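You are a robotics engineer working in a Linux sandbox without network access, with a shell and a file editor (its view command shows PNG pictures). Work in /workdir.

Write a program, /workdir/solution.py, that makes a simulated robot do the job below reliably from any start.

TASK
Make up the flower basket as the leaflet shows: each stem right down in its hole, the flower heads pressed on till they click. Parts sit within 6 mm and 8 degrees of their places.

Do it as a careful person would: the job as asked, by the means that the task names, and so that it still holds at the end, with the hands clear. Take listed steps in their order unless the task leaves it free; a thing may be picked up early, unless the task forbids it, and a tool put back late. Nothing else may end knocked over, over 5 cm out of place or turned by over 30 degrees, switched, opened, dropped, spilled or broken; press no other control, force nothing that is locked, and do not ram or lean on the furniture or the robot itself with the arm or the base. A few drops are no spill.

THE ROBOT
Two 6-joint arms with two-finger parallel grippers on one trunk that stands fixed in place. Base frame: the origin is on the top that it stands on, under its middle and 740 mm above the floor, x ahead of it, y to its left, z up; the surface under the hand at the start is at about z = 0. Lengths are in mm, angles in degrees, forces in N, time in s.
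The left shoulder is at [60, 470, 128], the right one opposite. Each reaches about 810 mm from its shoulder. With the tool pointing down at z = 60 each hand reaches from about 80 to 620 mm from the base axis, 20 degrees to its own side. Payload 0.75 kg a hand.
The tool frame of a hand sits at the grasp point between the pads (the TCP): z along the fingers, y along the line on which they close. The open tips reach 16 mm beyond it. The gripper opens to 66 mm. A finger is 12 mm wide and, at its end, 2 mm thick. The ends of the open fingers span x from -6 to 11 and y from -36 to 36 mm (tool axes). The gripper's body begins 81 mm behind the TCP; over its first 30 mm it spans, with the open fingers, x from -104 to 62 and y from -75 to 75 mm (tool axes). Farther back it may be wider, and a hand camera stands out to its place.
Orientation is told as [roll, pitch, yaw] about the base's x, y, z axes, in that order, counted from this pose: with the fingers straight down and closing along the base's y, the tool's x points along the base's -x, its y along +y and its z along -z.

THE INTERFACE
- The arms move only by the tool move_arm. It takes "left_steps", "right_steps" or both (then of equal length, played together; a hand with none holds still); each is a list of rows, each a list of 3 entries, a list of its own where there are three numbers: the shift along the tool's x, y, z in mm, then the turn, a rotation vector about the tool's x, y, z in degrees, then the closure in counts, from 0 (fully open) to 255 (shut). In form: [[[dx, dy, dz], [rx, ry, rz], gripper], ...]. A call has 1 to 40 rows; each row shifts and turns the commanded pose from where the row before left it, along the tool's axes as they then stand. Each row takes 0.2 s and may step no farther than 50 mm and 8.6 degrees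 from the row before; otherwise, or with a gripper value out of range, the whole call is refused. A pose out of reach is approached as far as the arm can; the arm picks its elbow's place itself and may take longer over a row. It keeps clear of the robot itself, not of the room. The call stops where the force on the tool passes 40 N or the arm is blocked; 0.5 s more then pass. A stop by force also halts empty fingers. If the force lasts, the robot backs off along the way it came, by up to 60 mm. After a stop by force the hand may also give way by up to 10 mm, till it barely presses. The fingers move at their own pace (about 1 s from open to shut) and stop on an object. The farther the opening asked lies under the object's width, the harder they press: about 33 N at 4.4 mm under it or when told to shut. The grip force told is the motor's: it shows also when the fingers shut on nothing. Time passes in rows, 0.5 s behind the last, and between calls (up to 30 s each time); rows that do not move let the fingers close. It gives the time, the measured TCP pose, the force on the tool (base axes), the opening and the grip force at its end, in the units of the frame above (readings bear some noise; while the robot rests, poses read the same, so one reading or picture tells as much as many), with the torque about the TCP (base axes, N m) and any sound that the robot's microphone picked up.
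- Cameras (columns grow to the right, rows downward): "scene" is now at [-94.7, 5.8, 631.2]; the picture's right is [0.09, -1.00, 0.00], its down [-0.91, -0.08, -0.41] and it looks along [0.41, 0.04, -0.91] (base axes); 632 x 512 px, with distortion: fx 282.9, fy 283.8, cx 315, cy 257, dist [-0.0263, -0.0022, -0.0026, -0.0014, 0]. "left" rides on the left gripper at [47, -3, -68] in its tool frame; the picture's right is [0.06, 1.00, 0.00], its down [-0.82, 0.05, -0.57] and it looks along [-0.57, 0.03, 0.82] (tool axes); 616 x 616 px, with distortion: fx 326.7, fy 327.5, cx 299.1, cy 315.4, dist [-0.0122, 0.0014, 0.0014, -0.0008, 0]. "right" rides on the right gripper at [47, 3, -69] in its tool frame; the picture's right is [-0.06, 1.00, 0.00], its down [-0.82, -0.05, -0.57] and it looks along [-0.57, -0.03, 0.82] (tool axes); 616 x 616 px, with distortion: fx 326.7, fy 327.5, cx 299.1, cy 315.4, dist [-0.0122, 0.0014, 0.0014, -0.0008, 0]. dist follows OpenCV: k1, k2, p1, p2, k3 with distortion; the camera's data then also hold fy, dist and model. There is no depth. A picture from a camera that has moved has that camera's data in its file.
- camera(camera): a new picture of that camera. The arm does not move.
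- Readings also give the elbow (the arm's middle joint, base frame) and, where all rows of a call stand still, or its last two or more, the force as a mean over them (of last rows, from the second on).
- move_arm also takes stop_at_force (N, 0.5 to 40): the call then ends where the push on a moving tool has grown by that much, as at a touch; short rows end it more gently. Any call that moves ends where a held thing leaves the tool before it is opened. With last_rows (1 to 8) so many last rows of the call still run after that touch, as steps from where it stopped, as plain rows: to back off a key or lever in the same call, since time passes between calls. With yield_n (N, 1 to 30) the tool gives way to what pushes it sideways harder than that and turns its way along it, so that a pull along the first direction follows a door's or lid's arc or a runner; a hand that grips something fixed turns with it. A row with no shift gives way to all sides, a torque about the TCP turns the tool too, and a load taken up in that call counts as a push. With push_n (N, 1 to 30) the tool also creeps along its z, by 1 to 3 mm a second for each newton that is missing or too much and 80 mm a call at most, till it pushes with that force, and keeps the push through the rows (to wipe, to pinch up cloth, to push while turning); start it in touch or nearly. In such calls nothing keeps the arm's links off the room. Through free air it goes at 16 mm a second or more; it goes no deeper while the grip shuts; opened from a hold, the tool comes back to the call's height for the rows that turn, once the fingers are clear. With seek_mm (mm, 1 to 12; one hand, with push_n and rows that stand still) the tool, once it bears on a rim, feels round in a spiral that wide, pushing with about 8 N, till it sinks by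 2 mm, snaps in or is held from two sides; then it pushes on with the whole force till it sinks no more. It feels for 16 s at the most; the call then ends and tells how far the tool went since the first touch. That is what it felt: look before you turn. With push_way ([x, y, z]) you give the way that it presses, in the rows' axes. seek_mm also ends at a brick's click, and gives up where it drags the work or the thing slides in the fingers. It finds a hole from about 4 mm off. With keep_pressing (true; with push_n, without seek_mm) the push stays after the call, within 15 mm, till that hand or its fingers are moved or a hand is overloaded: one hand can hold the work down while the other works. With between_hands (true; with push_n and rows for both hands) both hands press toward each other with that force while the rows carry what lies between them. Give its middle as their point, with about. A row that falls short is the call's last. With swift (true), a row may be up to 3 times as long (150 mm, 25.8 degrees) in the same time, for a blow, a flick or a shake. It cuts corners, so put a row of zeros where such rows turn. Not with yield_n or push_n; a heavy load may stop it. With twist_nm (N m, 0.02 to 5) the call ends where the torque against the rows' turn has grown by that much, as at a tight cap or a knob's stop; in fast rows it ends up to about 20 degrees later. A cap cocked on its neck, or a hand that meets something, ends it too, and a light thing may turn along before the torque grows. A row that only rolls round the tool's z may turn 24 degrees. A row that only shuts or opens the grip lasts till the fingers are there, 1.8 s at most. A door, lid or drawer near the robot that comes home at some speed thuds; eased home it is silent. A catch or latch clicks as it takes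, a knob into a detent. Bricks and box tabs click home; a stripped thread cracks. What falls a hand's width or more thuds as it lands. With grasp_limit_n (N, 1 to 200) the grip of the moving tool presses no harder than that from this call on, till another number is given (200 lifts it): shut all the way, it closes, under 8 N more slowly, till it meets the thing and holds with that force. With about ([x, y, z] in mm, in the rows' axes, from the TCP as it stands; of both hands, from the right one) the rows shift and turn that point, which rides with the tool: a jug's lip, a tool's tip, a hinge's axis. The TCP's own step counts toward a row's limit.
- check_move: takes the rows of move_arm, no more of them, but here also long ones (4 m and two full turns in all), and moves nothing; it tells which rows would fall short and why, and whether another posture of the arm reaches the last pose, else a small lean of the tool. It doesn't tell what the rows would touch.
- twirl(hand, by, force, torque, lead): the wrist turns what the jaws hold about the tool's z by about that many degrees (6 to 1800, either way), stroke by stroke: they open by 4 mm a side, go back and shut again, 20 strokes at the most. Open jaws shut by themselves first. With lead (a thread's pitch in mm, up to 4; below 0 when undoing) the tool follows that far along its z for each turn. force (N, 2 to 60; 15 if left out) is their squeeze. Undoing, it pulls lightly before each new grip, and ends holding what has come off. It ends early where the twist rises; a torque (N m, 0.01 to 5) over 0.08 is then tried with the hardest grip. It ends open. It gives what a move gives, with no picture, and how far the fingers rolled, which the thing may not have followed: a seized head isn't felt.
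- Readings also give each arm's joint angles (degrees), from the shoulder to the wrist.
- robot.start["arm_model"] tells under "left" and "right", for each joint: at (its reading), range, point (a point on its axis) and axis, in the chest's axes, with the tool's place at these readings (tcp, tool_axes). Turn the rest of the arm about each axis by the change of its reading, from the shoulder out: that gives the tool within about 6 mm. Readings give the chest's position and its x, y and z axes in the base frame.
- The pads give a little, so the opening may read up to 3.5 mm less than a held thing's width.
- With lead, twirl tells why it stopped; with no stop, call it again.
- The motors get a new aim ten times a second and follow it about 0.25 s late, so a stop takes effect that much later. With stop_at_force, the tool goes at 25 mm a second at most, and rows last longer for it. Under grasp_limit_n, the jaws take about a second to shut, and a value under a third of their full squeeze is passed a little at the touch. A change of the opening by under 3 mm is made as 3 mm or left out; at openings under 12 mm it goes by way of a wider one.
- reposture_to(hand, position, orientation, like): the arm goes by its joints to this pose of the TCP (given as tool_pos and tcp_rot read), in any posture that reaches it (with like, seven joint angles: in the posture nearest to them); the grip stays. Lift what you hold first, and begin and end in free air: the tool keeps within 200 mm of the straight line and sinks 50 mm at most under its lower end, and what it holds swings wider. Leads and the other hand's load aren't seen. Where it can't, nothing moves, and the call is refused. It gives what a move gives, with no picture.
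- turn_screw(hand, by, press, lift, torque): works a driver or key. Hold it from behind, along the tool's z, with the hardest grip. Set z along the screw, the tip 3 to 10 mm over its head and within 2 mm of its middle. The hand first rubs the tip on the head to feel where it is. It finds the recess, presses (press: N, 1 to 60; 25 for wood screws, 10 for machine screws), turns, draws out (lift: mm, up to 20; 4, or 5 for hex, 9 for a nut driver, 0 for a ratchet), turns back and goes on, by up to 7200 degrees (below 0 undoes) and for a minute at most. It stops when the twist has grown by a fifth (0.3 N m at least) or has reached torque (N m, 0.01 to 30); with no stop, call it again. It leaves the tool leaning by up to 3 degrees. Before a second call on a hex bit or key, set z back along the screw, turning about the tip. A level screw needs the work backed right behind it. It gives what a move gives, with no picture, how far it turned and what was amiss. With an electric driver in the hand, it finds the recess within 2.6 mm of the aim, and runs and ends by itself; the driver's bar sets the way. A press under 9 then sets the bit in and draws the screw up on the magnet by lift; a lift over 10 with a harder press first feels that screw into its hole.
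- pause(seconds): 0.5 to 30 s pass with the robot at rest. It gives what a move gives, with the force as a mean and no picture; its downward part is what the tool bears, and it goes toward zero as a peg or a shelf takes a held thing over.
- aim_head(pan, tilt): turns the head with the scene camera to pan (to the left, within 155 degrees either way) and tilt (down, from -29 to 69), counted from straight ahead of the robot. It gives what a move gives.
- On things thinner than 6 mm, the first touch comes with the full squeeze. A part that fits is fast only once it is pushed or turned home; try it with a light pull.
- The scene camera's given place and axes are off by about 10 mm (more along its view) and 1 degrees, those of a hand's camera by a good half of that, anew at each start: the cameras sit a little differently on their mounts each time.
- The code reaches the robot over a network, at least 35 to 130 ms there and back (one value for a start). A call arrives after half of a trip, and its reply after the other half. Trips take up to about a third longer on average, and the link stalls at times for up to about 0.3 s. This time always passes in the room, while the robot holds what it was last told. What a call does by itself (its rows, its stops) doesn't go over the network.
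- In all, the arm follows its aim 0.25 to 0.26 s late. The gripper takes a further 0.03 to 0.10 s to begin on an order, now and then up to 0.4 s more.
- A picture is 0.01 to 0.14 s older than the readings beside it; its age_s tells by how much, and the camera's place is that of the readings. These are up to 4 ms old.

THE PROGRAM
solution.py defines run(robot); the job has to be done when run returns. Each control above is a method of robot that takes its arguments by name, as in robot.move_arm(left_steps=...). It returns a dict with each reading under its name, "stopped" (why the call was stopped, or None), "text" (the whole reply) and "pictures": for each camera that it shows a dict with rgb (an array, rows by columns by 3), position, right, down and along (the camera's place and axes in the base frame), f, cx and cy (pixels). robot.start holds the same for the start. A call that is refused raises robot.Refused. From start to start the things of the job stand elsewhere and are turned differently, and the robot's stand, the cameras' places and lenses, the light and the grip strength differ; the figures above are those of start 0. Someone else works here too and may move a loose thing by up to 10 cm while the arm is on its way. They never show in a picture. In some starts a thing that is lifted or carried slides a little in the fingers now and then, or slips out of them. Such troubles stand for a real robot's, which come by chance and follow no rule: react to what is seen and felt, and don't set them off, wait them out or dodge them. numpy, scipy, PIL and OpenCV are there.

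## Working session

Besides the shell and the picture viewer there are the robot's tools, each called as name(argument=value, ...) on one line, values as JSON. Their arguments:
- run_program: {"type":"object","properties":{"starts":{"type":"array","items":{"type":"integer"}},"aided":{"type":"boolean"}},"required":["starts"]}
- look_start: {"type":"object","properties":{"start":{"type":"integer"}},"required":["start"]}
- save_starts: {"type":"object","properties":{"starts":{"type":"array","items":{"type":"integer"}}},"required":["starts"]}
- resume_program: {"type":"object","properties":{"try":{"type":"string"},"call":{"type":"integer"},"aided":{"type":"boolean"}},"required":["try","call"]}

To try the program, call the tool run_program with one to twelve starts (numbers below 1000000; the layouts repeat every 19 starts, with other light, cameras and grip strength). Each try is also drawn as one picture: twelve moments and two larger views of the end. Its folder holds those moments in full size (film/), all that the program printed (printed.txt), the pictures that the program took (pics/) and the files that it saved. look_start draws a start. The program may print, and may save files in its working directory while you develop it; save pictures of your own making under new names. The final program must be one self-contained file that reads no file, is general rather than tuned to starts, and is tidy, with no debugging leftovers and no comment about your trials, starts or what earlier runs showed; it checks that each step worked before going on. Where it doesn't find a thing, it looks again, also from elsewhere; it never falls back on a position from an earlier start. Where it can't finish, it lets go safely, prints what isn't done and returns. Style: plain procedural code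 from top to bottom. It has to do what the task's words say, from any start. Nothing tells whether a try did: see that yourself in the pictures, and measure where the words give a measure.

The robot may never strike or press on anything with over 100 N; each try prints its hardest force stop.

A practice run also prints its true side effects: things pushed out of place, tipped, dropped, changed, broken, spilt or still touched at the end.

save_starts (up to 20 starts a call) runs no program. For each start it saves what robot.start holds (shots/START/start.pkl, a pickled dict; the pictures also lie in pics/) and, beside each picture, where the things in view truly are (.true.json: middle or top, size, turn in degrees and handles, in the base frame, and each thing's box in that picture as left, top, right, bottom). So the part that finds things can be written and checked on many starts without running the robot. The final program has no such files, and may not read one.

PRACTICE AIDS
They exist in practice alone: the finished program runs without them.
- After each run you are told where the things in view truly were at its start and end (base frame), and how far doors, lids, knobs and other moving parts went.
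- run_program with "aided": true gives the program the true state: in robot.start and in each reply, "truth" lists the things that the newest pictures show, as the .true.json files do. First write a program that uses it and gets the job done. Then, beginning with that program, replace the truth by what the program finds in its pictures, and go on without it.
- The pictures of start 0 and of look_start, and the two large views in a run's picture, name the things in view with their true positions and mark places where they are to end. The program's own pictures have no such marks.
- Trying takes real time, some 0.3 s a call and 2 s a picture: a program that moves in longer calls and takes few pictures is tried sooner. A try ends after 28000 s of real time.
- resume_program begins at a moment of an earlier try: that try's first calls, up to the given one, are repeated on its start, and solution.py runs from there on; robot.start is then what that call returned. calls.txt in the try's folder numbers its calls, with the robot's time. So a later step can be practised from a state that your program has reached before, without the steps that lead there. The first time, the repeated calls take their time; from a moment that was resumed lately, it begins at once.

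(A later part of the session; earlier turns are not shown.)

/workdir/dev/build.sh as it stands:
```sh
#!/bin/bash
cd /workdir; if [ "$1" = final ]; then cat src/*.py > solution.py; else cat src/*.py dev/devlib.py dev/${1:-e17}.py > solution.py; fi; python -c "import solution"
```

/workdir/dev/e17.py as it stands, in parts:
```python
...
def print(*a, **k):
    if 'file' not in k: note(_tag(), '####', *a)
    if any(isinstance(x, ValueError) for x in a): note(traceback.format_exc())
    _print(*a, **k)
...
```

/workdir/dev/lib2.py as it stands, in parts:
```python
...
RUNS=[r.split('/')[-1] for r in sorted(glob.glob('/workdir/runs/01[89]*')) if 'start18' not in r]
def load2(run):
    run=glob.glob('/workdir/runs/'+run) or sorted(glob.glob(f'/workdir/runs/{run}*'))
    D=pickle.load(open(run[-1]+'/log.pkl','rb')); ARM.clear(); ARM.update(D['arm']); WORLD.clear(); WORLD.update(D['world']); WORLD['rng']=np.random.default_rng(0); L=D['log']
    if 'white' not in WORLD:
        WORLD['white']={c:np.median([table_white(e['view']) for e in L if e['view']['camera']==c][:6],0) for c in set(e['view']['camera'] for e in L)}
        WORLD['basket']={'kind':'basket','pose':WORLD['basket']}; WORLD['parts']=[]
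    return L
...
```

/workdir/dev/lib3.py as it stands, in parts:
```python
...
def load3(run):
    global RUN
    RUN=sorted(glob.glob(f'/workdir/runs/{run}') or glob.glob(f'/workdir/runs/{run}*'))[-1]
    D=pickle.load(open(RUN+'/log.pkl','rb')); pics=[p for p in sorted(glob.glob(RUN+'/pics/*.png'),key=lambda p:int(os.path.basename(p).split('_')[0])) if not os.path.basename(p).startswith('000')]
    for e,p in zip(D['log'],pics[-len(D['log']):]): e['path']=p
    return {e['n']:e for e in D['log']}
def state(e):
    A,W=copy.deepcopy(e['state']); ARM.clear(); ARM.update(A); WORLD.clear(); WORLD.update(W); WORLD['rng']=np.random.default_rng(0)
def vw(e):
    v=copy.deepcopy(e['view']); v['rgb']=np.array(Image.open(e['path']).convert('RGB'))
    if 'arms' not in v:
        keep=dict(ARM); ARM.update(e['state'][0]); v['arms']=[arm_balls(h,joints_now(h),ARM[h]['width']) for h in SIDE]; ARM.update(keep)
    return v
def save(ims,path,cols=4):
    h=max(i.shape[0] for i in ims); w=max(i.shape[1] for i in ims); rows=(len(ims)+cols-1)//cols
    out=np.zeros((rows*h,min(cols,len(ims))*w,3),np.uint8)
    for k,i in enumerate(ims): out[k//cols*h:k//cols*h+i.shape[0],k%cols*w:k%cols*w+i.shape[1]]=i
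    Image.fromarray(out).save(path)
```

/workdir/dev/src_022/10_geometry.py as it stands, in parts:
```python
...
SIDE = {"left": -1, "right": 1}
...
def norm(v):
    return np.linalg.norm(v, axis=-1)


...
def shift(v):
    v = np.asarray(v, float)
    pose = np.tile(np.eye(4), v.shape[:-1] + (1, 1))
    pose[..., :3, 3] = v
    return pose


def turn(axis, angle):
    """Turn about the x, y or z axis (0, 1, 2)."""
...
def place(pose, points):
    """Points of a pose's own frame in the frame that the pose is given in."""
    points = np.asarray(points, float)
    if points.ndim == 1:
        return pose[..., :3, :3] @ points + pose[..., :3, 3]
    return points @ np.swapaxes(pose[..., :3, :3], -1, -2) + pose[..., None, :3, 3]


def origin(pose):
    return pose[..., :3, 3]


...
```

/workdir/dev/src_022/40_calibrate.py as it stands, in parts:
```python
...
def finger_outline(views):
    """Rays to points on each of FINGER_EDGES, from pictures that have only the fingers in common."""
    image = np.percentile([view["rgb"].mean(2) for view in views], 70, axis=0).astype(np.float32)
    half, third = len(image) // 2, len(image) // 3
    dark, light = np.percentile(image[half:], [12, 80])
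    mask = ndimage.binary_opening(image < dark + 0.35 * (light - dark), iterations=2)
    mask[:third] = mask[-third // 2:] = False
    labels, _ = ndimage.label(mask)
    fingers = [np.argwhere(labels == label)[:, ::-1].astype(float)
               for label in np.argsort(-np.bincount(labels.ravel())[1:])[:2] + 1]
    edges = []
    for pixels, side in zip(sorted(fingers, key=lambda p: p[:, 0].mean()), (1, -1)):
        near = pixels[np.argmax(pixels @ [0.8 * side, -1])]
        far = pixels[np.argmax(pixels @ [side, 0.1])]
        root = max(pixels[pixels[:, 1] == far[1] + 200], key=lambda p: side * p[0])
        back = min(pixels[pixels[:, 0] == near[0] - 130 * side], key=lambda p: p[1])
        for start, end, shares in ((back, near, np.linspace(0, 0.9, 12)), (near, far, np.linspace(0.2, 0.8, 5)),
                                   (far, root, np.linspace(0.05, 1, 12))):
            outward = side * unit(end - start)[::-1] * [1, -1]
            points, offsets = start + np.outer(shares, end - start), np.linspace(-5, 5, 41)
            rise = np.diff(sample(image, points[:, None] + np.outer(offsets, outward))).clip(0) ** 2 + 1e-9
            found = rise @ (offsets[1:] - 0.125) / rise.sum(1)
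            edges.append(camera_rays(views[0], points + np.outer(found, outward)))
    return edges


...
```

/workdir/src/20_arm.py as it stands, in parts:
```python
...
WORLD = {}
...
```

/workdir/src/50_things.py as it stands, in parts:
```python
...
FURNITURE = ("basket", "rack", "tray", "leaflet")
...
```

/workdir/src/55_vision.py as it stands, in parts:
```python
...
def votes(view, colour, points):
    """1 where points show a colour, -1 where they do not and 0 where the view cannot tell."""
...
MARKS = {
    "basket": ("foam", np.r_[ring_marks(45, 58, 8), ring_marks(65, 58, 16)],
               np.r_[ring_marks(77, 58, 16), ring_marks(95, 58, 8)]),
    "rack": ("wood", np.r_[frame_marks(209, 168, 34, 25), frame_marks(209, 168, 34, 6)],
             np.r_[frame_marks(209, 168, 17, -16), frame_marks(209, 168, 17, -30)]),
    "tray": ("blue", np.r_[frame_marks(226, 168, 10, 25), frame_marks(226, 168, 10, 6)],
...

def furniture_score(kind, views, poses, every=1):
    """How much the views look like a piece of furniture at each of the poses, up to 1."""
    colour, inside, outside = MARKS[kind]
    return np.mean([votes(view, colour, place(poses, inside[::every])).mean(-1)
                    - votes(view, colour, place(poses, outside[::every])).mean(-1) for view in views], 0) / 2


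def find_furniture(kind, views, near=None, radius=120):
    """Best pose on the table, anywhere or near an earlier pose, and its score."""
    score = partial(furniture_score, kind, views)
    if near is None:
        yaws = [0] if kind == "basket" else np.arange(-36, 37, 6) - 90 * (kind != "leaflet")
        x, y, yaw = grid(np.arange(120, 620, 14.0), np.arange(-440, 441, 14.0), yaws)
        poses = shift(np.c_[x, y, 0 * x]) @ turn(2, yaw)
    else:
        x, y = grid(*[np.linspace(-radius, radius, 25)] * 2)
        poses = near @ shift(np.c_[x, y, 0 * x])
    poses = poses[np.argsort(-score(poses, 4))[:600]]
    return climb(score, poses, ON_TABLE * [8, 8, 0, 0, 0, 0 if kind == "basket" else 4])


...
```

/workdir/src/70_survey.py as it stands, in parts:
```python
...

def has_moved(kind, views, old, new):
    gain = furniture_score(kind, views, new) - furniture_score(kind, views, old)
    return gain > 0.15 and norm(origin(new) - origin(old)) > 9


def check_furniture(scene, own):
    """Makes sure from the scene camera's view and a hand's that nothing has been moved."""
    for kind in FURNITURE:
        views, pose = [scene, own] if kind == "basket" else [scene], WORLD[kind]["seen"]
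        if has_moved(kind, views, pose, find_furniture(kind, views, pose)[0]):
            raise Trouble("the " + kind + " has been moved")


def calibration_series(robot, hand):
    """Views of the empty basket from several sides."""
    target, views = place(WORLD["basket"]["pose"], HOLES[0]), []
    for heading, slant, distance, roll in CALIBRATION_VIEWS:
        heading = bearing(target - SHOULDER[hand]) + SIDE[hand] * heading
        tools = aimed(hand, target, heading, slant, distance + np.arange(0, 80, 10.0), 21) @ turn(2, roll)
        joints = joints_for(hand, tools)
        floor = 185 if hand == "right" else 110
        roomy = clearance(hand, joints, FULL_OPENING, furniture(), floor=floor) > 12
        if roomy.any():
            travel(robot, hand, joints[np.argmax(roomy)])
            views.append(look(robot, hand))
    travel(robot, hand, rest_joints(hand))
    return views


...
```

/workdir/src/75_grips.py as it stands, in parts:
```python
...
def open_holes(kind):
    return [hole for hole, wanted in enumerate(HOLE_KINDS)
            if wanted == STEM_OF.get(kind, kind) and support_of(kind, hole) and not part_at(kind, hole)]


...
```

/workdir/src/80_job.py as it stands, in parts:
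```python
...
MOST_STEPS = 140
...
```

View /workdir/pics/a.png

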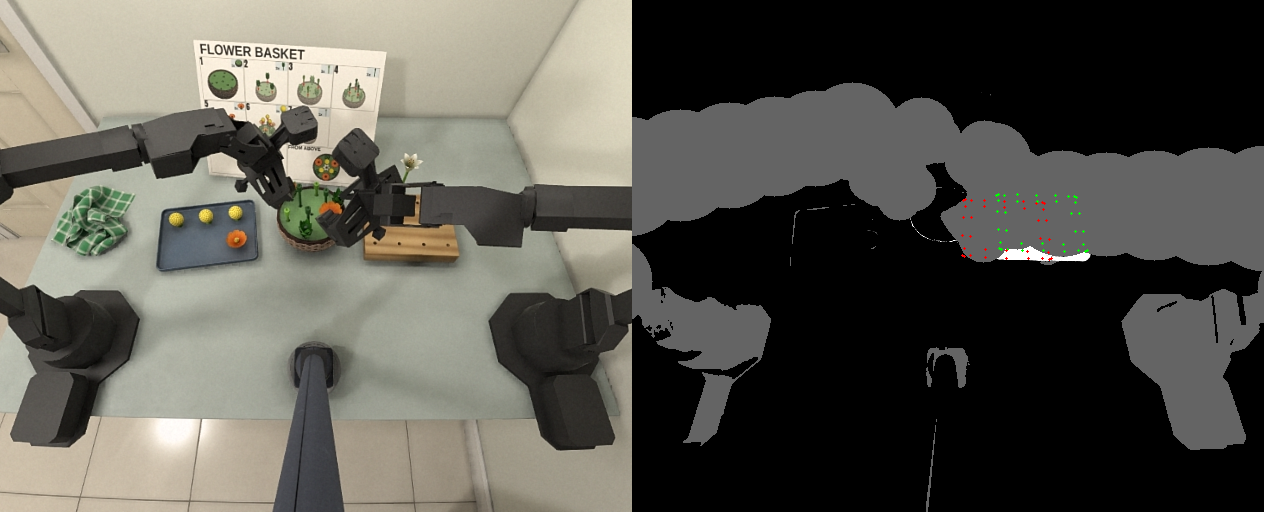

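```bash
cd /workdir && python - <<'E'
exec(open('/dev/stdin').read()) if 0 else None
open('dev/ed.py','w').write('''def sub(f,a,b,c=1):
    s=open('/workdir/src/'+f).read(); assert s.count(a)>=1,(f,a); assert c!=1 or s.count(a)==1,(f,a,s.count(a)); open('/workdir/src/'+f,'w').write(s.replace(a,b))
def between(f,a,b,new):
    s=open('/workdir/src/'+f).read(); i=s.index(a); j=s.index(b,i) if b else len(s); open('/workdir/src/'+f,'w').write(s[:i]+new+s[j:])
''')
exec(open('dev/ed.py').read())
between('55_vision.py','def furniture_score(','def find_furniture(','''def furniture_score(kind, views, poses, every=1, cap=1):
    """How much the views look like a piece of furniture at each of the poses, up to 1.
    With a cap of 0, only what speaks against it counts."""
    colour, inside, outside = MARKS[kind]
    return np.mean([np.minimum(sign * votes(view, colour, place(poses, marks[::every])), cap).mean(-1)
                    for view in views for sign, marks in ((1, inside), (-1, outside))], 0)


''')
between('70_survey.py','def has_moved(','def check_furniture(','''def has_moved(kind, views, old, new):
    gains = [furniture_score(kind, views, new, cap=cap) - furniture_score(kind, views, old, cap=cap) for cap in (1, 0)]
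    return gains[0] > 0.15 and gains[1] > 0.08 and norm(origin(new) - origin(old)) > 9


''')
E
cat > /tmp/v2.py <<'E'
exec(open('/workdir/dev/lib3.py').read())
L=load3('022'); ns=sorted(L)
for i,n in enumerate(ns):
    if L[n]['view']['camera']=='scene' and n>47:
        state(L[n]); v=vw(L[n]); out=[]
        for k in FURNITURE:
            vs=[v,vw(L[ns[i-1]])] if k=='basket' and L[n]['stack'][-1]=='hover' else [v]
            old=WORLD[k]['seen']; new,w=find_furniture(k,vs,old); 
            det=0
            for a in (0,90,180,270):
                fake=shift(place(turn(2,a),[40,0,0]))@old; det+=has_moved(k,vs,fake,new)
            out.append('%s %5.2f %5.2f %d'%(k,w-furniture_score(k,vs,old),furniture_score(k,vs,new,cap=0)-furniture_score(k,vs,old,cap=0),det))
        print(n,' | '.join(out))
E
python /tmp/v2.py
```

```text
58 basket  0.00  0.00 4 | rack  0.04  0.00 4 | tray  0.00  0.00 4 | leaflet  0.07  0.00 4
90 basket  0.02  0.01 4 | rack  0.05 -0.01 4 | tray  0.02  0.00 4 | leaflet  0.07  0.02 4
125 basket  0.01  0.01 4 | rack  0.03  0.00 4 | tray  0.00 -0.00 4 | leaflet  0.05  0.02 4
154 basket  0.03  0.02 4 | rack  0.04  0.00 4 | tray  0.00 -0.00 4 | leaflet  0.05  0.00 2
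188 basket  0.03  0.02 4 | rack  0.00  0.00 4 | tray  0.01 -0.00 4 | leaflet  0.00  0.00 4
216 basket  0.06  0.02 4 | rack  0.06  0.00 4 | tray  0.02  0.00 4 | leaflet  0.14 -0.00 4
249 basket  0.03  0.00 4 | rack  0.02  0.00 4 | tray  0.00  0.00 4 | leaflet  0.02  0.00 4
280 basket  0.01  0.00 4 | rack  0.02  0.00 4 | tray  0.00 -0.00 4 | leaflet  0.01  0.00 4
308 basket  0.04  0.01 4 | rack  0.02  0.00 4 | tray  0.03  0.00 4 | leaflet  0.04  0.02 4
340 basket  0.06  0.03 4 | rack  0.05  0.00 4 | tray  0.03 -0.01 4 | leaflet  0.05 -0.06 0
344 basket  0.05 -0.00 4 | rack  0.02  0.00 4 | tray  0.00  0.00 4 | leaflet  0.00  0.00 4
347 basket  0.04  0.00 4 | rack  0.05  0.00 4 | tray  0.03 -0.00 4 | leaflet  0.06 -0.06 0
350 basket  0.05  0.01 4 | rack  0.02  0.00 4 | tray  0.00 -0.00 4 | leaflet  0.00  0.02 4
357 basket  0.05 -0.01 4 | rack  0.02  0.00 4 | tray  0.00 -0.00 4 | leaflet  0.01  0.02 4
375 basket  0.05  0.03 4 | rack  0.02  0.00 4 | tray  0.00  0.00 4 | leaflet  0.03  0.01 2
386 basket  0.06 -0.00 4 | rack  0.02  0.00 4 | tray  0.00  0.00 4 | leaflet  0.00  0.00 4
389 basket  0.04  0.02 4 | rack  0.04  0.00 4 | tray  0.00  0.01 4 | leaflet  0.13  0.00 1
421 basket  0.04  0.02 4 | rack  0.01  0.00 3 | tray  0.01  0.00 4 | leaflet  0.12 -0.02 3
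426 basket  0.03  0.02 4 | rack  0.03  0.00 0 | tray  0.01  0.00 4 | leaflet  0.01  0.00 4
431 basket  0.03 -0.01 4 | rack  0.02  0.00 4 | tray  0.00 -0.00 4 | leaflet  0.00  0.00 4
434 basket  0.02  0.01 4 | rack  0.02  0.00 4 | tray  0.00  0.00 4 | leaflet  0.02 -0.02 4
440 basket  0.03 -0.00 4 | rack  0.19 -0.03 1 | tray  0.01  0.00 4 | leaflet  0.09  0.02 4
476 basket  0.06  0.03 4 | rack  0.02  0.00 4 | tray  0.01  0.01 4 | leaflet  0.05  0.00 2
481 basket  0.10  0.04 4 | rack  0.02  0.00 4 | tray  0.01  0.01 4 | leaflet  0.07 -0.06 1
530 basket  0.04  0.01 4 | rack  0.01  0.00 4 | tray  0.00  0.00 4 | leaflet  0.15 -0.06 0
561 basket  0.05  0.02 4 | rack  0.05  0.00 4 | tray  0.00  0.00 4 | leaflet  0.01  0.00 2
566 basket  0.05  0.02 4 | rack  0.03  0.00 4 | tray  0.00  0.00 4 | leaflet  0.13 -0.04 0
605 basket  0.10  0.02 4 | rack  0.02  0.00 4 | tray  0.00  0.00 4 | leaflet  0.12  0.00 0
636 basket  0.06  0.05 4 | rack  0.02  0.00 4 | tray  0.01  0.00 4 | leaflet  0.00  0.00 4
```

```bash
cd /workdir && cat dev/e17.py > dev/e18.py && cat >> dev/e18.py <<'E'
MOST_TROUBLES = 5; MOST_STEPS = 16
_take_step = take_step
def take_step(robot):
    return not open_holes('leaf sprig') or _take_step(robot)
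E
dev/build.sh e18
```

```text
(no output)
```

run_program(starts=[0,3,17], aided=true)

```text
start 0: the program ran to its end; ended at 73 s after 87 calls; force stops 0; side effects: none; picture: runs/023_start0/film.png
truly, at the start (base frame, mm): foam-filled basket middle [270.0, 28.0, 31.0], turned 157.0 degrees; short stem middle [262.0, -143.0, 44.0], turned -84.0 degrees; long stem middle [320.0, -137.0, 59.0], turned -84.0 degrees; leaf sprig middle [453.0, -177.0, 10.0], turned -153.0 degrees; short stem middle [267.0, -198.0, 44.0], turned -84.0 degrees; long stem middle [325.0, -192.0, 59.0], turned -84.0 degrees; leaf sprig middle [336.0, -301.0, 48.0], turned -84.0 degrees; short stem middle [273.0, -252.0, 44.0], turned -84.0 degrees; long stem middle [330.0, -247.0, 59.0], turned -84.0 degrees; leaf sprig middle [388.0, -241.0, 48.0], turned -84.0 degrees; lily middle [382.0, -187.0, 89.0], turned -84.0 degrees; cosmos head middle [289.0, 359.0, 17.0], turned -94.0 degrees; pompom head middle [363.0, 353.0, 24.0], turned -94.0 degrees; cosmos head middle [284.0, 289.0, 17.0], turned -94.0 degrees; pompom head middle [357.0, 283.0, 24.0], turned -94.0 degrees; cosmos head middle [278.0, 219.0, 17.0], turned -94.0 degrees
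truly, at the end (base frame, mm): foam-filled basket middle [270.0, 28.0, 31.0], turned 157.0 degrees; short stem middle [262.0, -143.0, 44.0], turned -84.0 degrees; long stem middle [320.0, -137.0, 59.0], turned -84.0 degrees; leaf sprig middle [453.0, -177.0, 10.0], turned -153.0 degrees; short stem middle [267.0, -198.0, 44.0], turned -84.0 degrees; long stem middle [325.0, -192.0, 59.0], turned -84.0 degrees; leaf sprig middle [336.0, -301.0, 48.0], turned -84.0 degrees; short stem middle [273.0, -252.0, 44.0], turned -84.0 degrees; long stem middle [330.0, -247.0, 59.0], turned -84.0 degrees; leaf sprig middle [388.0, -241.0, 48.0], turned -84.0 degrees; lily middle [382.0, -187.0, 89.0], turned -84.0 degrees; cosmos head middle [289.0, 359.0, 17.0], turned -94.0 degrees; pompom head middle [363.0, 353.0, 24.0], turned -94.0 degrees; cosmos head middle [284.0, 289.0, 17.0], turned -94.0 degrees; pompom head middle [357.0, 283.0, 24.0], turned -94.0 degrees; cosmos head middle [278.0, 219.0, 17.0], turned -94.0 degrees
Trouble: max() iterable argument is empty
Trouble: max() iterable argument is empty
Trouble: max() iterable argument is empty
Trouble: max() iterable argument is empty
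Trouble: max() iterable argument is empty
Not done: 3 x leaf sprig not in the basket
Not done: 3 x short stem not in the basket
Not done: 3 x long stem not in the basket
Not done: 3 x cosmos head not in the basket
Not done: 3 x pompom head not in the basket
Not done: 1 x lily not in the basket
set 0 snaps 0 cpu 3 wall 105

start 3: the program ran to its end; ended at 247 s after 190 calls; force stops 0; side effects: none; picture: runs/023_start3/film.png
truly, at the start (base frame, mm): foam-filled basket middle [327.0, 48.0, 31.0], turned -88.0 degrees; short stem middle [268.0, -131.0, 44.0], turned -92.0 degrees; long stem middle [326.0, -132.0, 59.0], turned -92.0 degrees; leaf sprig middle [263.0, -296.0, 48.0], turned -92.0 degrees; short stem middle [266.0, -186.0, 44.0], turned -92.0 degrees; long stem middle [324.0, -187.0, 59.0], turned -92.0 degrees; leaf sprig middle [436.0, -298.0, 10.0], turned 140.0 degrees; short stem middle [265.0, -241.0, 44.0], turned -92.0 degrees; long stem middle [323.0, -242.0, 59.0], turned -92.0 degrees; leaf sprig middle [306.0, -312.0, 50.0], turned 173.0 degrees; lily middle [381.0, -189.0, 89.0], turned -91.0 degrees; cosmos head middle [290.0, 335.0, 17.0], turned -89.0 degrees; pompom head middle [364.0, 337.0, 24.0], turned -89.0 degrees; cosmos head middle [291.0, 265.0, 17.0], turned -89.0 degrees; pompom head middle [365.0, 267.0, 24.0], turned -89.0 degrees; cosmos head middle [293.0, 195.0, 17.0], turned -89.0 degrees
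truly, at the end (base frame, mm): foam-filled basket middle [328.0, 48.0, 31.0], turned -87.0 degrees; short stem middle [268.0, -131.0, 44.0], turned -92.0 degrees; long stem middle [326.0, -132.0, 59.0], turned -92.0 degrees; leaf sprig middle [295.0, 99.0, 66.0], turned -152.0 degrees; short stem middle [266.0, -186.0, 44.0], turned -92.0 degrees; long stem middle [324.0, -187.0, 59.0], turned -92.0 degrees; leaf sprig middle [390.0, 51.0, 66.0], turned 44.0 degrees; short stem middle [265.0, -241.0, 44.0], turned -92.0 degrees; long stem middle [322.0, -241.0, 59.0], turned -92.0 degrees; leaf sprig middle [300.0, -7.0, 66.0], turned -161.0 degrees; lily middle [381.0, -189.0, 89.0], turned -92.0 degrees; cosmos head middle [290.0, 335.0, 17.0], turned -89.0 degrees; pompom head middle [364.0, 337.0, 24.0], turned -89.0 degrees; cosmos head middle [291.0, 265.0, 17.0], turned -89.0 degrees; pompom head middle [365.0, 267.0, 24.0], turned -89.0 degrees; cosmos head middle [293.0, 195.0, 17.0], turned -89.0 degrees
Not done: 3 x short stem not in the basket
Not done: 3 x long stem not in the basket
Not done: 3 x cosmos head not in the basket
Not done: 3 x pompom head not in the basket
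Not done: 1 x lily not in the basket
set 3 snaps 0 cpu 16 wall 373

start 17: the program ran to its end; ended at 239 s after 179 calls; force stops 0; side effects: none; picture: runs/023_start17/film.png
truly, at the start (base frame, mm): foam-filled basket middle [272.0, 20.0, 31.0], turned -107.0 degrees; short stem middle [267.0, -132.0, 44.0], turned -90.0 degrees; long stem middle [325.0, -132.0, 59.0], turned -90.0 degrees; leaf sprig middle [195.0, -300.0, 10.0], turned 35.0 degrees; short stem middle [267.0, -187.0, 44.0], turned -90.0 degrees; long stem middle [325.0, -187.0, 59.0], turned -90.0 degrees; leaf sprig middle [325.0, -297.0, 48.0], turned -90.0 degrees; short stem middle [267.0, -242.0, 44.0], turned -90.0 degrees; long stem middle [325.0, -242.0, 59.0], turned -90.0 degrees; leaf sprig middle [472.0, -236.0, 44.0], turned 131.0 degrees; lily middle [382.0, -188.0, 89.0], turned -90.0 degrees; cosmos head middle [253.0, 326.0, 17.0], turned -83.0 degrees; pompom head middle [326.0, 335.0, 24.0], turned -83.0 degrees; cosmos head middle [261.0, 256.0, 17.0], turned -83.0 degrees; pompom head middle [335.0, 265.0, 24.0], turned -83.0 degrees; cosmos head middle [269.0, 187.0, 17.0], turned -83.0 degrees
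truly, at the end (base frame, mm): foam-filled basket middle [273.0, 21.0, 31.0], turned -107.0 degrees; short stem middle [267.0, -133.0, 44.0], turned -90.0 degrees; long stem middle [325.0, -133.0, 59.0], turned -90.0 degrees; leaf sprig middle [228.0, -21.0, 66.0], turned 134.0 degrees; short stem middle [267.0, -188.0, 44.0], turned -90.0 degrees; long stem middle [325.0, -188.0, 59.0], turned -90.0 degrees; leaf sprig middle [258.0, 82.0, 66.0], turned -43.0 degrees; short stem middle [267.0, -242.0, 44.0], turned -90.0 degrees; long stem middle [325.0, -243.0, 59.0], turned -90.0 degrees; leaf sprig middle [332.0, 2.0, 66.0], turned 9.0 degrees; lily middle [382.0, -188.0, 89.0], turned -90.0 degrees; cosmos head middle [253.0, 326.0, 17.0], turned -83.0 degrees; pompom head middle [326.0, 335.0, 24.0], turned -83.0 degrees; cosmos head middle [261.0, 256.0, 17.0], turned -83.0 degrees; pompom head middle [335.0, 265.0, 24.0], turned -83.0 degrees; cosmos head middle [269.0, 187.0, 17.0], turned -83.0 degrees
Not done: 3 x short stem not in the basket
Not done: 3 x long stem not in the basket
Not done: 3 x cosmos head not in the basket
Not done: 3 x pompom head not in the basket
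Not done: 1 x lily not in the basket
set 3 snaps 0 cpu 17 wall 348
```

```bash
cd /workdir; ls runs | tail -4
```

```text
022_start8
023_start0
023_start17
023_start3
```

```bash
cd /workdir; tail -22 runs/023_start0/notes.txt | head -14; for s in 3 17; do grep -E "==|####|!!|>|search|pick_up|hover" runs/023_start$s/notes.txt | cut -c1-170; done; cat > /tmp/v.py <<'E'
exec(open('/workdir/dev/lib3.py').read())
L=load3('023_start0'); ns=sorted(L)
print([(n,L[n]['view']['camera']) for n in ns[:22]])
vs=[vw(L[n]) for n in ns[:10] if L[n]['view']['camera']=='left'][:7]
image = np.percentile([view["rgb"].mean(2) for view in vs], 70, axis=0).astype(np.uint8)
save([cv2.resize(v['rgb'],(400,400)) for v in vs]+[cv2.resize(np.dstack([image]*3),(400,400))],'/workdir/pics/a.png')
E
python /tmp/v.py
```

```text
  File "solution.py", line 2037, in run
    prepare(robot)
    ~~~~~~~^^^^^^^
  File "solution.py", line 2115, in g
    r = f(*a, **k)
  File "solution.py", line 1479, in prepare
    calibrate(robot)
    ~~~~~~~~~^^^^^^^
  File "solution.py", line 1353, in calibrate
    outlines[hand] = finger_outline(series)
                     ~~~~~~~~~~~~~~^^^^^^^^
  File "solution.py", line 499, in finger_outline
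    root = max(pixels[pixels[:, 1] == far[1] + 200], key=lambda p: side * p[0])
ValueError: max() iterable argument is empty
[33 t29] > survey tray
[38 t36] > survey rack
[47 t52] > seek leaf sprig
[47 t52] search leaf sprig [ 303.85 -314.53   49.73] tilt 93.0 worth 1.59 true-est [2.15 2.53 0.27] tilt 94 z [28.0, 71.0] 
[54 t63] search leaf sprig [ 303.61 -315.72   50.76] tilt 93.7 worth 1.79 true-est [ 2.39  3.72 -0.76] tilt 94 z [28.0, 71.0] 
[54 t63] search leaf sprig [ 433.98 -299.59   11.52] tilt 80.9 worth 1.36 true-est [ 2.02  1.59 -1.52] tilt 80 z [-16.0, 36.0] 
[61 t73] search leaf sprig [ 434.78 -300.66   10.99] tilt 80.2 worth 1.70 true-est [ 1.22  2.66 -0.99] tilt 80 z [-16.0, 36.0] 
[61 t73] choose_grip == leaf sprig [ 261.27 -298.1    48.03] tilt 0.1 hold ['right', 65.0, 30.0, 9.0] worth 7.5 open 48 lean 30 
[68 t85] pick_up width 20.4 
[76 t93] hover hole 8 worth 8.9 q [66.76 35.2  68.32  3.39 46.71 -6.62] 
[96 t116] choose_grip == leaf sprig [ 303.61 -315.72   50.76] tilt 93.7 hold ['right', 65.0, 80.0, 12.5] worth -2.5 open 48 lean 18 
[104 t127] pick_up width 19.9 
[111 t139] hover hole 9 worth 7.6 q [ 83.47  29.14 111.99  73.72 -64.58 -37.72] 
[126 t157] choose_grip == leaf sprig [ 434.78 -300.66   10.99] tilt 80.2 hold ['right', 65.0, 100.0, 9.0] worth -3.8 open 37 lean 23 
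[137 t174] pick_up width 20.1 
[137 t174] > lay_down 
[142 t184] > take_stock 
[144 t186] > seek leaf sprig
[151 t193] search leaf sprig [ 410.99 -474.07    8.08] tilt 81.6 worth 1.70 true-est [3.01 4.07 1.92] tilt 80 z [-16.0, 36.0] 
[151 t193] choose_grip == leaf sprig [ 410.99 -474.07    8.08] tilt 81.6 hold ['right', 65.0, 40.0, 12.5] worth 4.4 open 48 lean 42 
[159 t206] pick_up width 20.5 
[165 t219] hover hole 7 worth 8.8 q [ 56.12  29.7   81.17   7.88  29.37 -11.46] 
[188 t247] #### Not done: 3 x short stem not in the basket
[188 t247] #### Not done: 3 x long stem not in the basket
[188 t247] #### Not done: 3 x cosmos head not in the basket
[188 t247] #### Not done: 3 x pompom head not in the basket
[188 t247] #### Not done: 1 x lily not in the basket
[188 t247] #### set 3 snaps 0 cpu 16 wall 373
[31 t28] > survey tray
[36 t35] > survey rack
[45 t51] > seek leaf sprig
[45 t51] search leaf sprig [ 473.11 -237.9    43.04] tilt 178.6 worth 1.62 true-est [-1.11  1.9   0.96] tilt 180 z [0.0, 88.0] 
[51 t60] search leaf sprig [ 473.04 -238.39   43.56] tilt 179.4 worth 1.86 true-est [-1.04  2.39  0.44] tilt 180 z [0.0, 88.0] 
[51 t60] search leaf sprig [ 337.64 -287.24   91.84] tilt 120.8 worth 0.99 true-est [-12.64  -9.76 -43.84] tilt 0 z [4.0, 92.0] 
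[58 t68] search leaf sprig [ 197.35 -302.19   11.95] tilt 83.6 worth 1.39 true-est [-2.35  2.19 -1.95] tilt 80 z [-12.0, 32.0] 
[64 t77] search leaf sprig [ 196.18 -301.7     9.42] tilt 79.9 worth 1.71 true-est [-1.18  1.7   0.58] tilt 80 z [-12.0, 32.0] 
[64 t77] choose_grip == leaf sprig [ 326.62 -299.86   47.89] tilt 0.3 hold ['right', 65.0, 20.0, 9.0] worth 8.4 open 48 lean 20 
[72 t90] pick_up width 20.5 
[79 t96] hover hole 9 worth 9.0 q [69.38 35.31 65.18  1.23 59.82 -3.6 ] 
[93 t112] choose_grip == leaf sprig [ 196.18 -301.7     9.42] tilt 79.9 hold ['right', 65.0, 100.0, 9.0] worth -4.7 open 37 lean 20 
[101 t124] pick_up width 20.8 
[107 t138] hover hole 7 worth 1.3 q [ 86.26  34.84 128.19  42.74 -87.65 -11.61] 
[122 t156] choose_grip == leaf sprig [ 473.04 -238.39   43.56] tilt 179.4 hold ['right', 65.0, 130.0, 9.0] worth -10.1 open 37 lean 50 
[132 t172] pick_up width 20.3 
[132 t172] > lay_down 
[139 t187] > take_stock 
[142 t191] > seek leaf sprig
[149 t199] search leaf sprig [ 133.36 -100.95    9.87] tilt 82.9 worth 1.71 true-est [-2.36  0.95  0.13] tilt 80 z [-18.0, 38.0] 
[149 t199] choose_grip == leaf sprig [ 133.36 -100.95    9.87] tilt 82.9 hold ['right', 65.0, 40.0, 9.0] worth 6.0 open 48 lean 43 
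[156 t211] pick_up width 20.5 
[162 t217] hover hole 8 worth 8.8 q [ 58.74  18.13 100.42   6.33  21.48  -8.64] 
[178 t239] #### Not done: 3 x short stem not in the basket
[178 t239] #### Not done: 3 x long stem not in the basket
[178 t239] #### Not done: 3 x cosmos head not in the basket
[178 t239] #### Not done: 3 x pompom head not in the basket
[178 t239] #### Not done: 1 x lily not in the basket
[178 t239] #### set 3 snaps 0 cpu 17 wall 348
[(4, 'scene'), (6, 'left'), (8, 'left'), (10, 'left'), (12, 'left'), (14, 'left'), (16, 'left'), (18, 'left'), (21, 'scene'), (23, 'left'), (25, 'left'), (27, 'left'), (29, 'left'), (31, 'left'), (33, 'left'), (35, 'left'), (38, 'scene'), (40, 'left'), (42, 'left'), (44, 'left'), (46, 'left'), (48, 'left')]
```

View /workdir/pics/a.png

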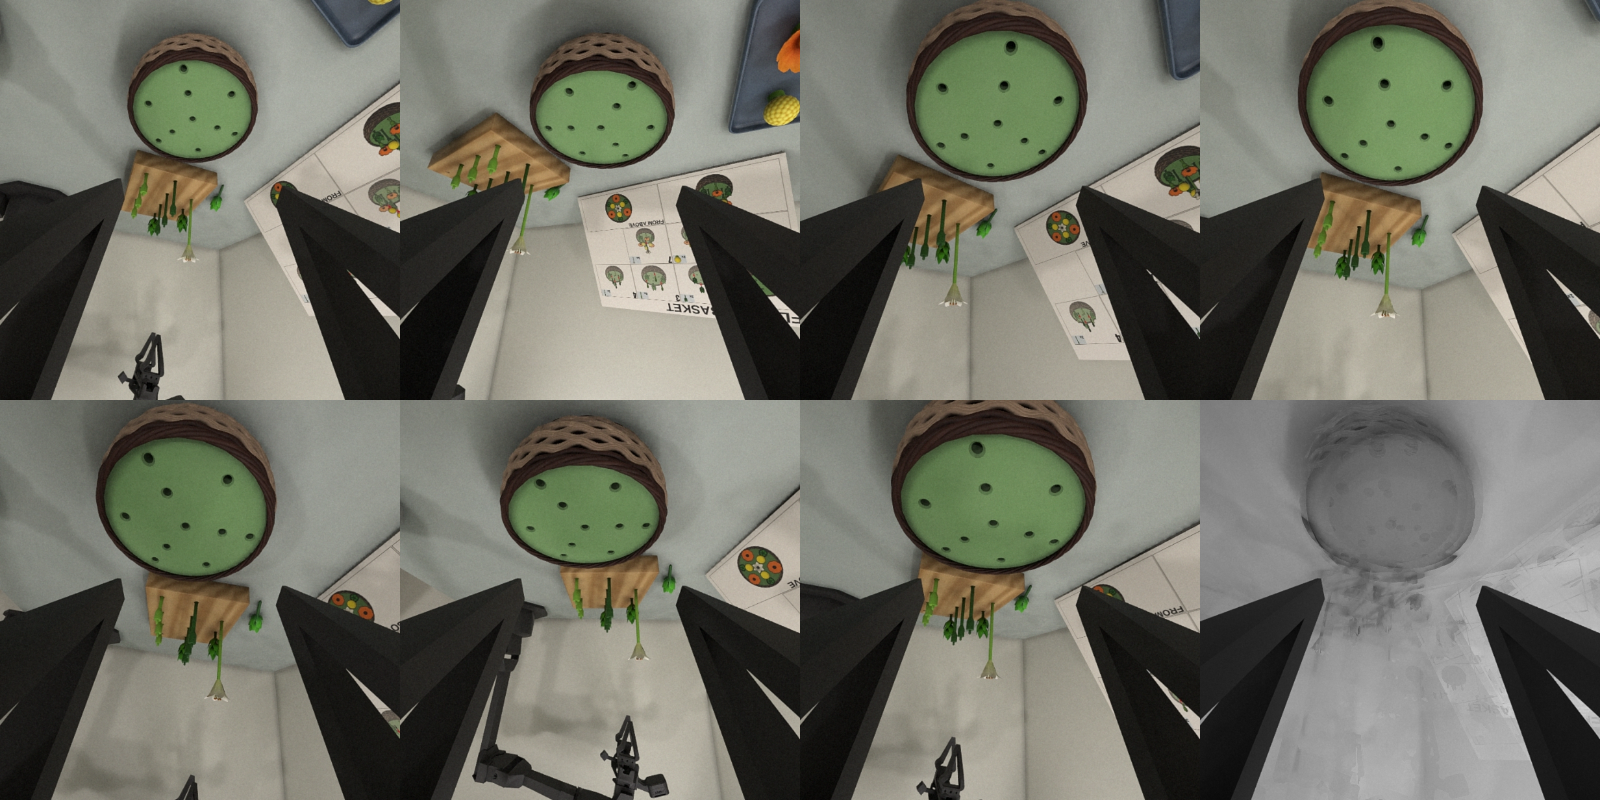

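```bash
cd /workdir && python - <<'E'
exec(open('dev/ed.py').read())
between('40_calibrate.py','    image = np.percentile([view["rgb"]','    edges = []','''    images = [view["rgb"].mean(2) for view in views]
    image, brightest = np.percentile(images, 70, axis=0).astype(np.float32), np.max(images, axis=0)
    half, third = len(image) // 2, len(image) // 3
    dark, light = np.percentile(brightest[half:], [12, 80])
    mask = ndimage.binary_opening(brightest < dark + 0.35 * (light - dark), iterations=2)
    mask[:third] = mask[-third // 4:] = False
    labels, _ = ndimage.label(mask)
    fingers = [np.argwhere(labels == label)[:, ::-1].astype(float)
               for label in np.argsort(-np.bincount(labels.ravel())[1:])[:2] + 1]
''')
sub('40_calibrate.py','''        root = max(pixels[pixels[:, 1] == far[1] + 200], key=lambda p: side * p[0])
        back = min(pixels[pixels[:, 0] == near[0] - 130 * side], key=lambda p: p[1])
''','''        root = pixels[np.argmax(side * pixels[:, 0] - 9 * abs(pixels[:, 1] - far[1] - 200))]
        back = pixels[np.argmin(pixels[:, 1] + 9 * abs(pixels[:, 0] - near[0] + 130 * side))]
''')
E
cat > /tmp/v.py <<'E'
exec(open('/workdir/dev/lib3.py').read())
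new=finger_outline
g=dict(globals()); exec(open('/workdir/dev/src_022/40_calibrate.py').read(),g); old=g['finger_outline']
def cmp(tag,vs):
    b=new(vs)
    try: a=old(vs)
    except ValueError: print(tag,'old fails'); a=b
    out=[]
    for ra,rb in zip(a,b):
        c=ra[:,:2].mean(0); n=np.linalg.svd(ra[:,:2]-c)[2][1]; out.append(abs((rb[:,:2]-c)@n).max()*327)
    print(tag,len(vs),np.array(out))
for r in RUNS:
    L=load2(r)
    for h in SIDE:
        vs=[e['view'] for e in L if e['view']['camera']==h and 'holes' in e['view']]
        if len(vs)>3: cmp(r+h,vs)
for r in ('023_start0','023_start3','023_start17','022'):
    L=load3(r)
    for h in SIDE:
        vs=[vw(e) for n,e in L.items() if e['view']['camera']==h and e['stack'][-1]=='calibration_series'][:7]
        if vs: cmp(r+h,vs)
E
python /tmp/v.py
```

```text
018_start0left old fails
018_start0left 7 [0.17 0.1  0.15 0.2  0.17 0.16]
018_start0right 7 [0.18 0.08 0.23 0.14 0.21 0.25]
018_start1left 7 [0.14 0.03 0.14 0.12 0.07 0.11]
018_start1right 7 [0.11 0.06 0.12 0.56 0.44 0.07]
018_start10left 7 [0.23 0.21 0.32 0.19 0.2  0.16]
018_start10right 7 [0.11 0.13 0.07 0.22 0.12 0.15]
018_start11left 7 [0.14 0.09 0.13 0.19 0.09 0.08]
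018_start11right 7 [0.2  0.1  0.18 0.21 0.15 0.12]
018_start3left 7 [0.18 0.12 0.4  0.21 0.12 0.14]
018_start3right 7 [0.25 0.28 0.25 0.18 0.07 0.22]
018_start4left 7 [0.16 0.16 0.16 0.19 0.18 0.21]
018_start4right 7 [0.14 0.11 0.12 0.19 0.06 0.12]
018_start5left 7 [0.29 0.09 0.22 0.26 0.2  0.27]
018_start5right 7 [0.13 0.12 0.14 0.08 0.08 0.98]
018_start6left 7 [0.14 0.1  0.13 0.24 0.04 0.15]
018_start6right 7 [0.19 0.26 0.25 0.18 0.2  0.24]
018_start7left 6 [0.2  0.22 0.26 0.23 0.17 0.25]
018_start7right 7 [0.15 0.07 0.16 0.17 0.11 0.13]
018_start9left 7 [0.23 0.09 0.2  0.16 0.16 0.12]
018_start9right 7 [0.15 0.13 0.23 0.3  0.14 0.33]
019_start14left 7 [0.62 0.09 0.18 0.19 0.11 0.29]
019_start14right 6 [0.23 0.17 0.2  0.17 0.13 0.18]
019_start15left 7 [0.15 0.07 0.12 0.25 0.22 0.15]
019_start15right 6 [0.18 0.15 0.15 0.12 0.05 0.15]
019_start16left 7 [0.15 0.23 0.17 0.26 0.1  0.12]
019_start16right 7 [0.14 0.11 0.21 0.13 0.2  0.18]
019_start17left 7 [0.12 0.08 0.12 0.19 0.1  0.1 ]
019_start17right 7 [0.13 0.23 0.16 0.15 0.18 0.1 ]
023_start0left old fails
023_start0left 7 [0.17 0.1  0.15 0.18 0.15 0.17]
023_start3left 7 [0.14 0.11 0.15 0.14 0.16 0.23]
023_start3right 6 [0.18 0.19 0.26 0.17 0.07 0.11]
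023_start17left 7 [0.09 0.06 0.09 0.22 0.09 0.1 ]
023_start17right 5 [0.14 0.15 0.19 0.07 0.11 0.17]
022left 7 [0.1  0.03 0.15 0.11 0.03 0.11]
022right 6 [0.27 0.1  0.11 0.15 0.11 0.1 ]
```

```bash
cd /workdir && sed -i 's/distance + np.arange(0, 80, 10.0)/distance + np.arange(0, 130, 10.0)/' src/70_survey.py && dev/build.sh
```

```text
(no output)
```

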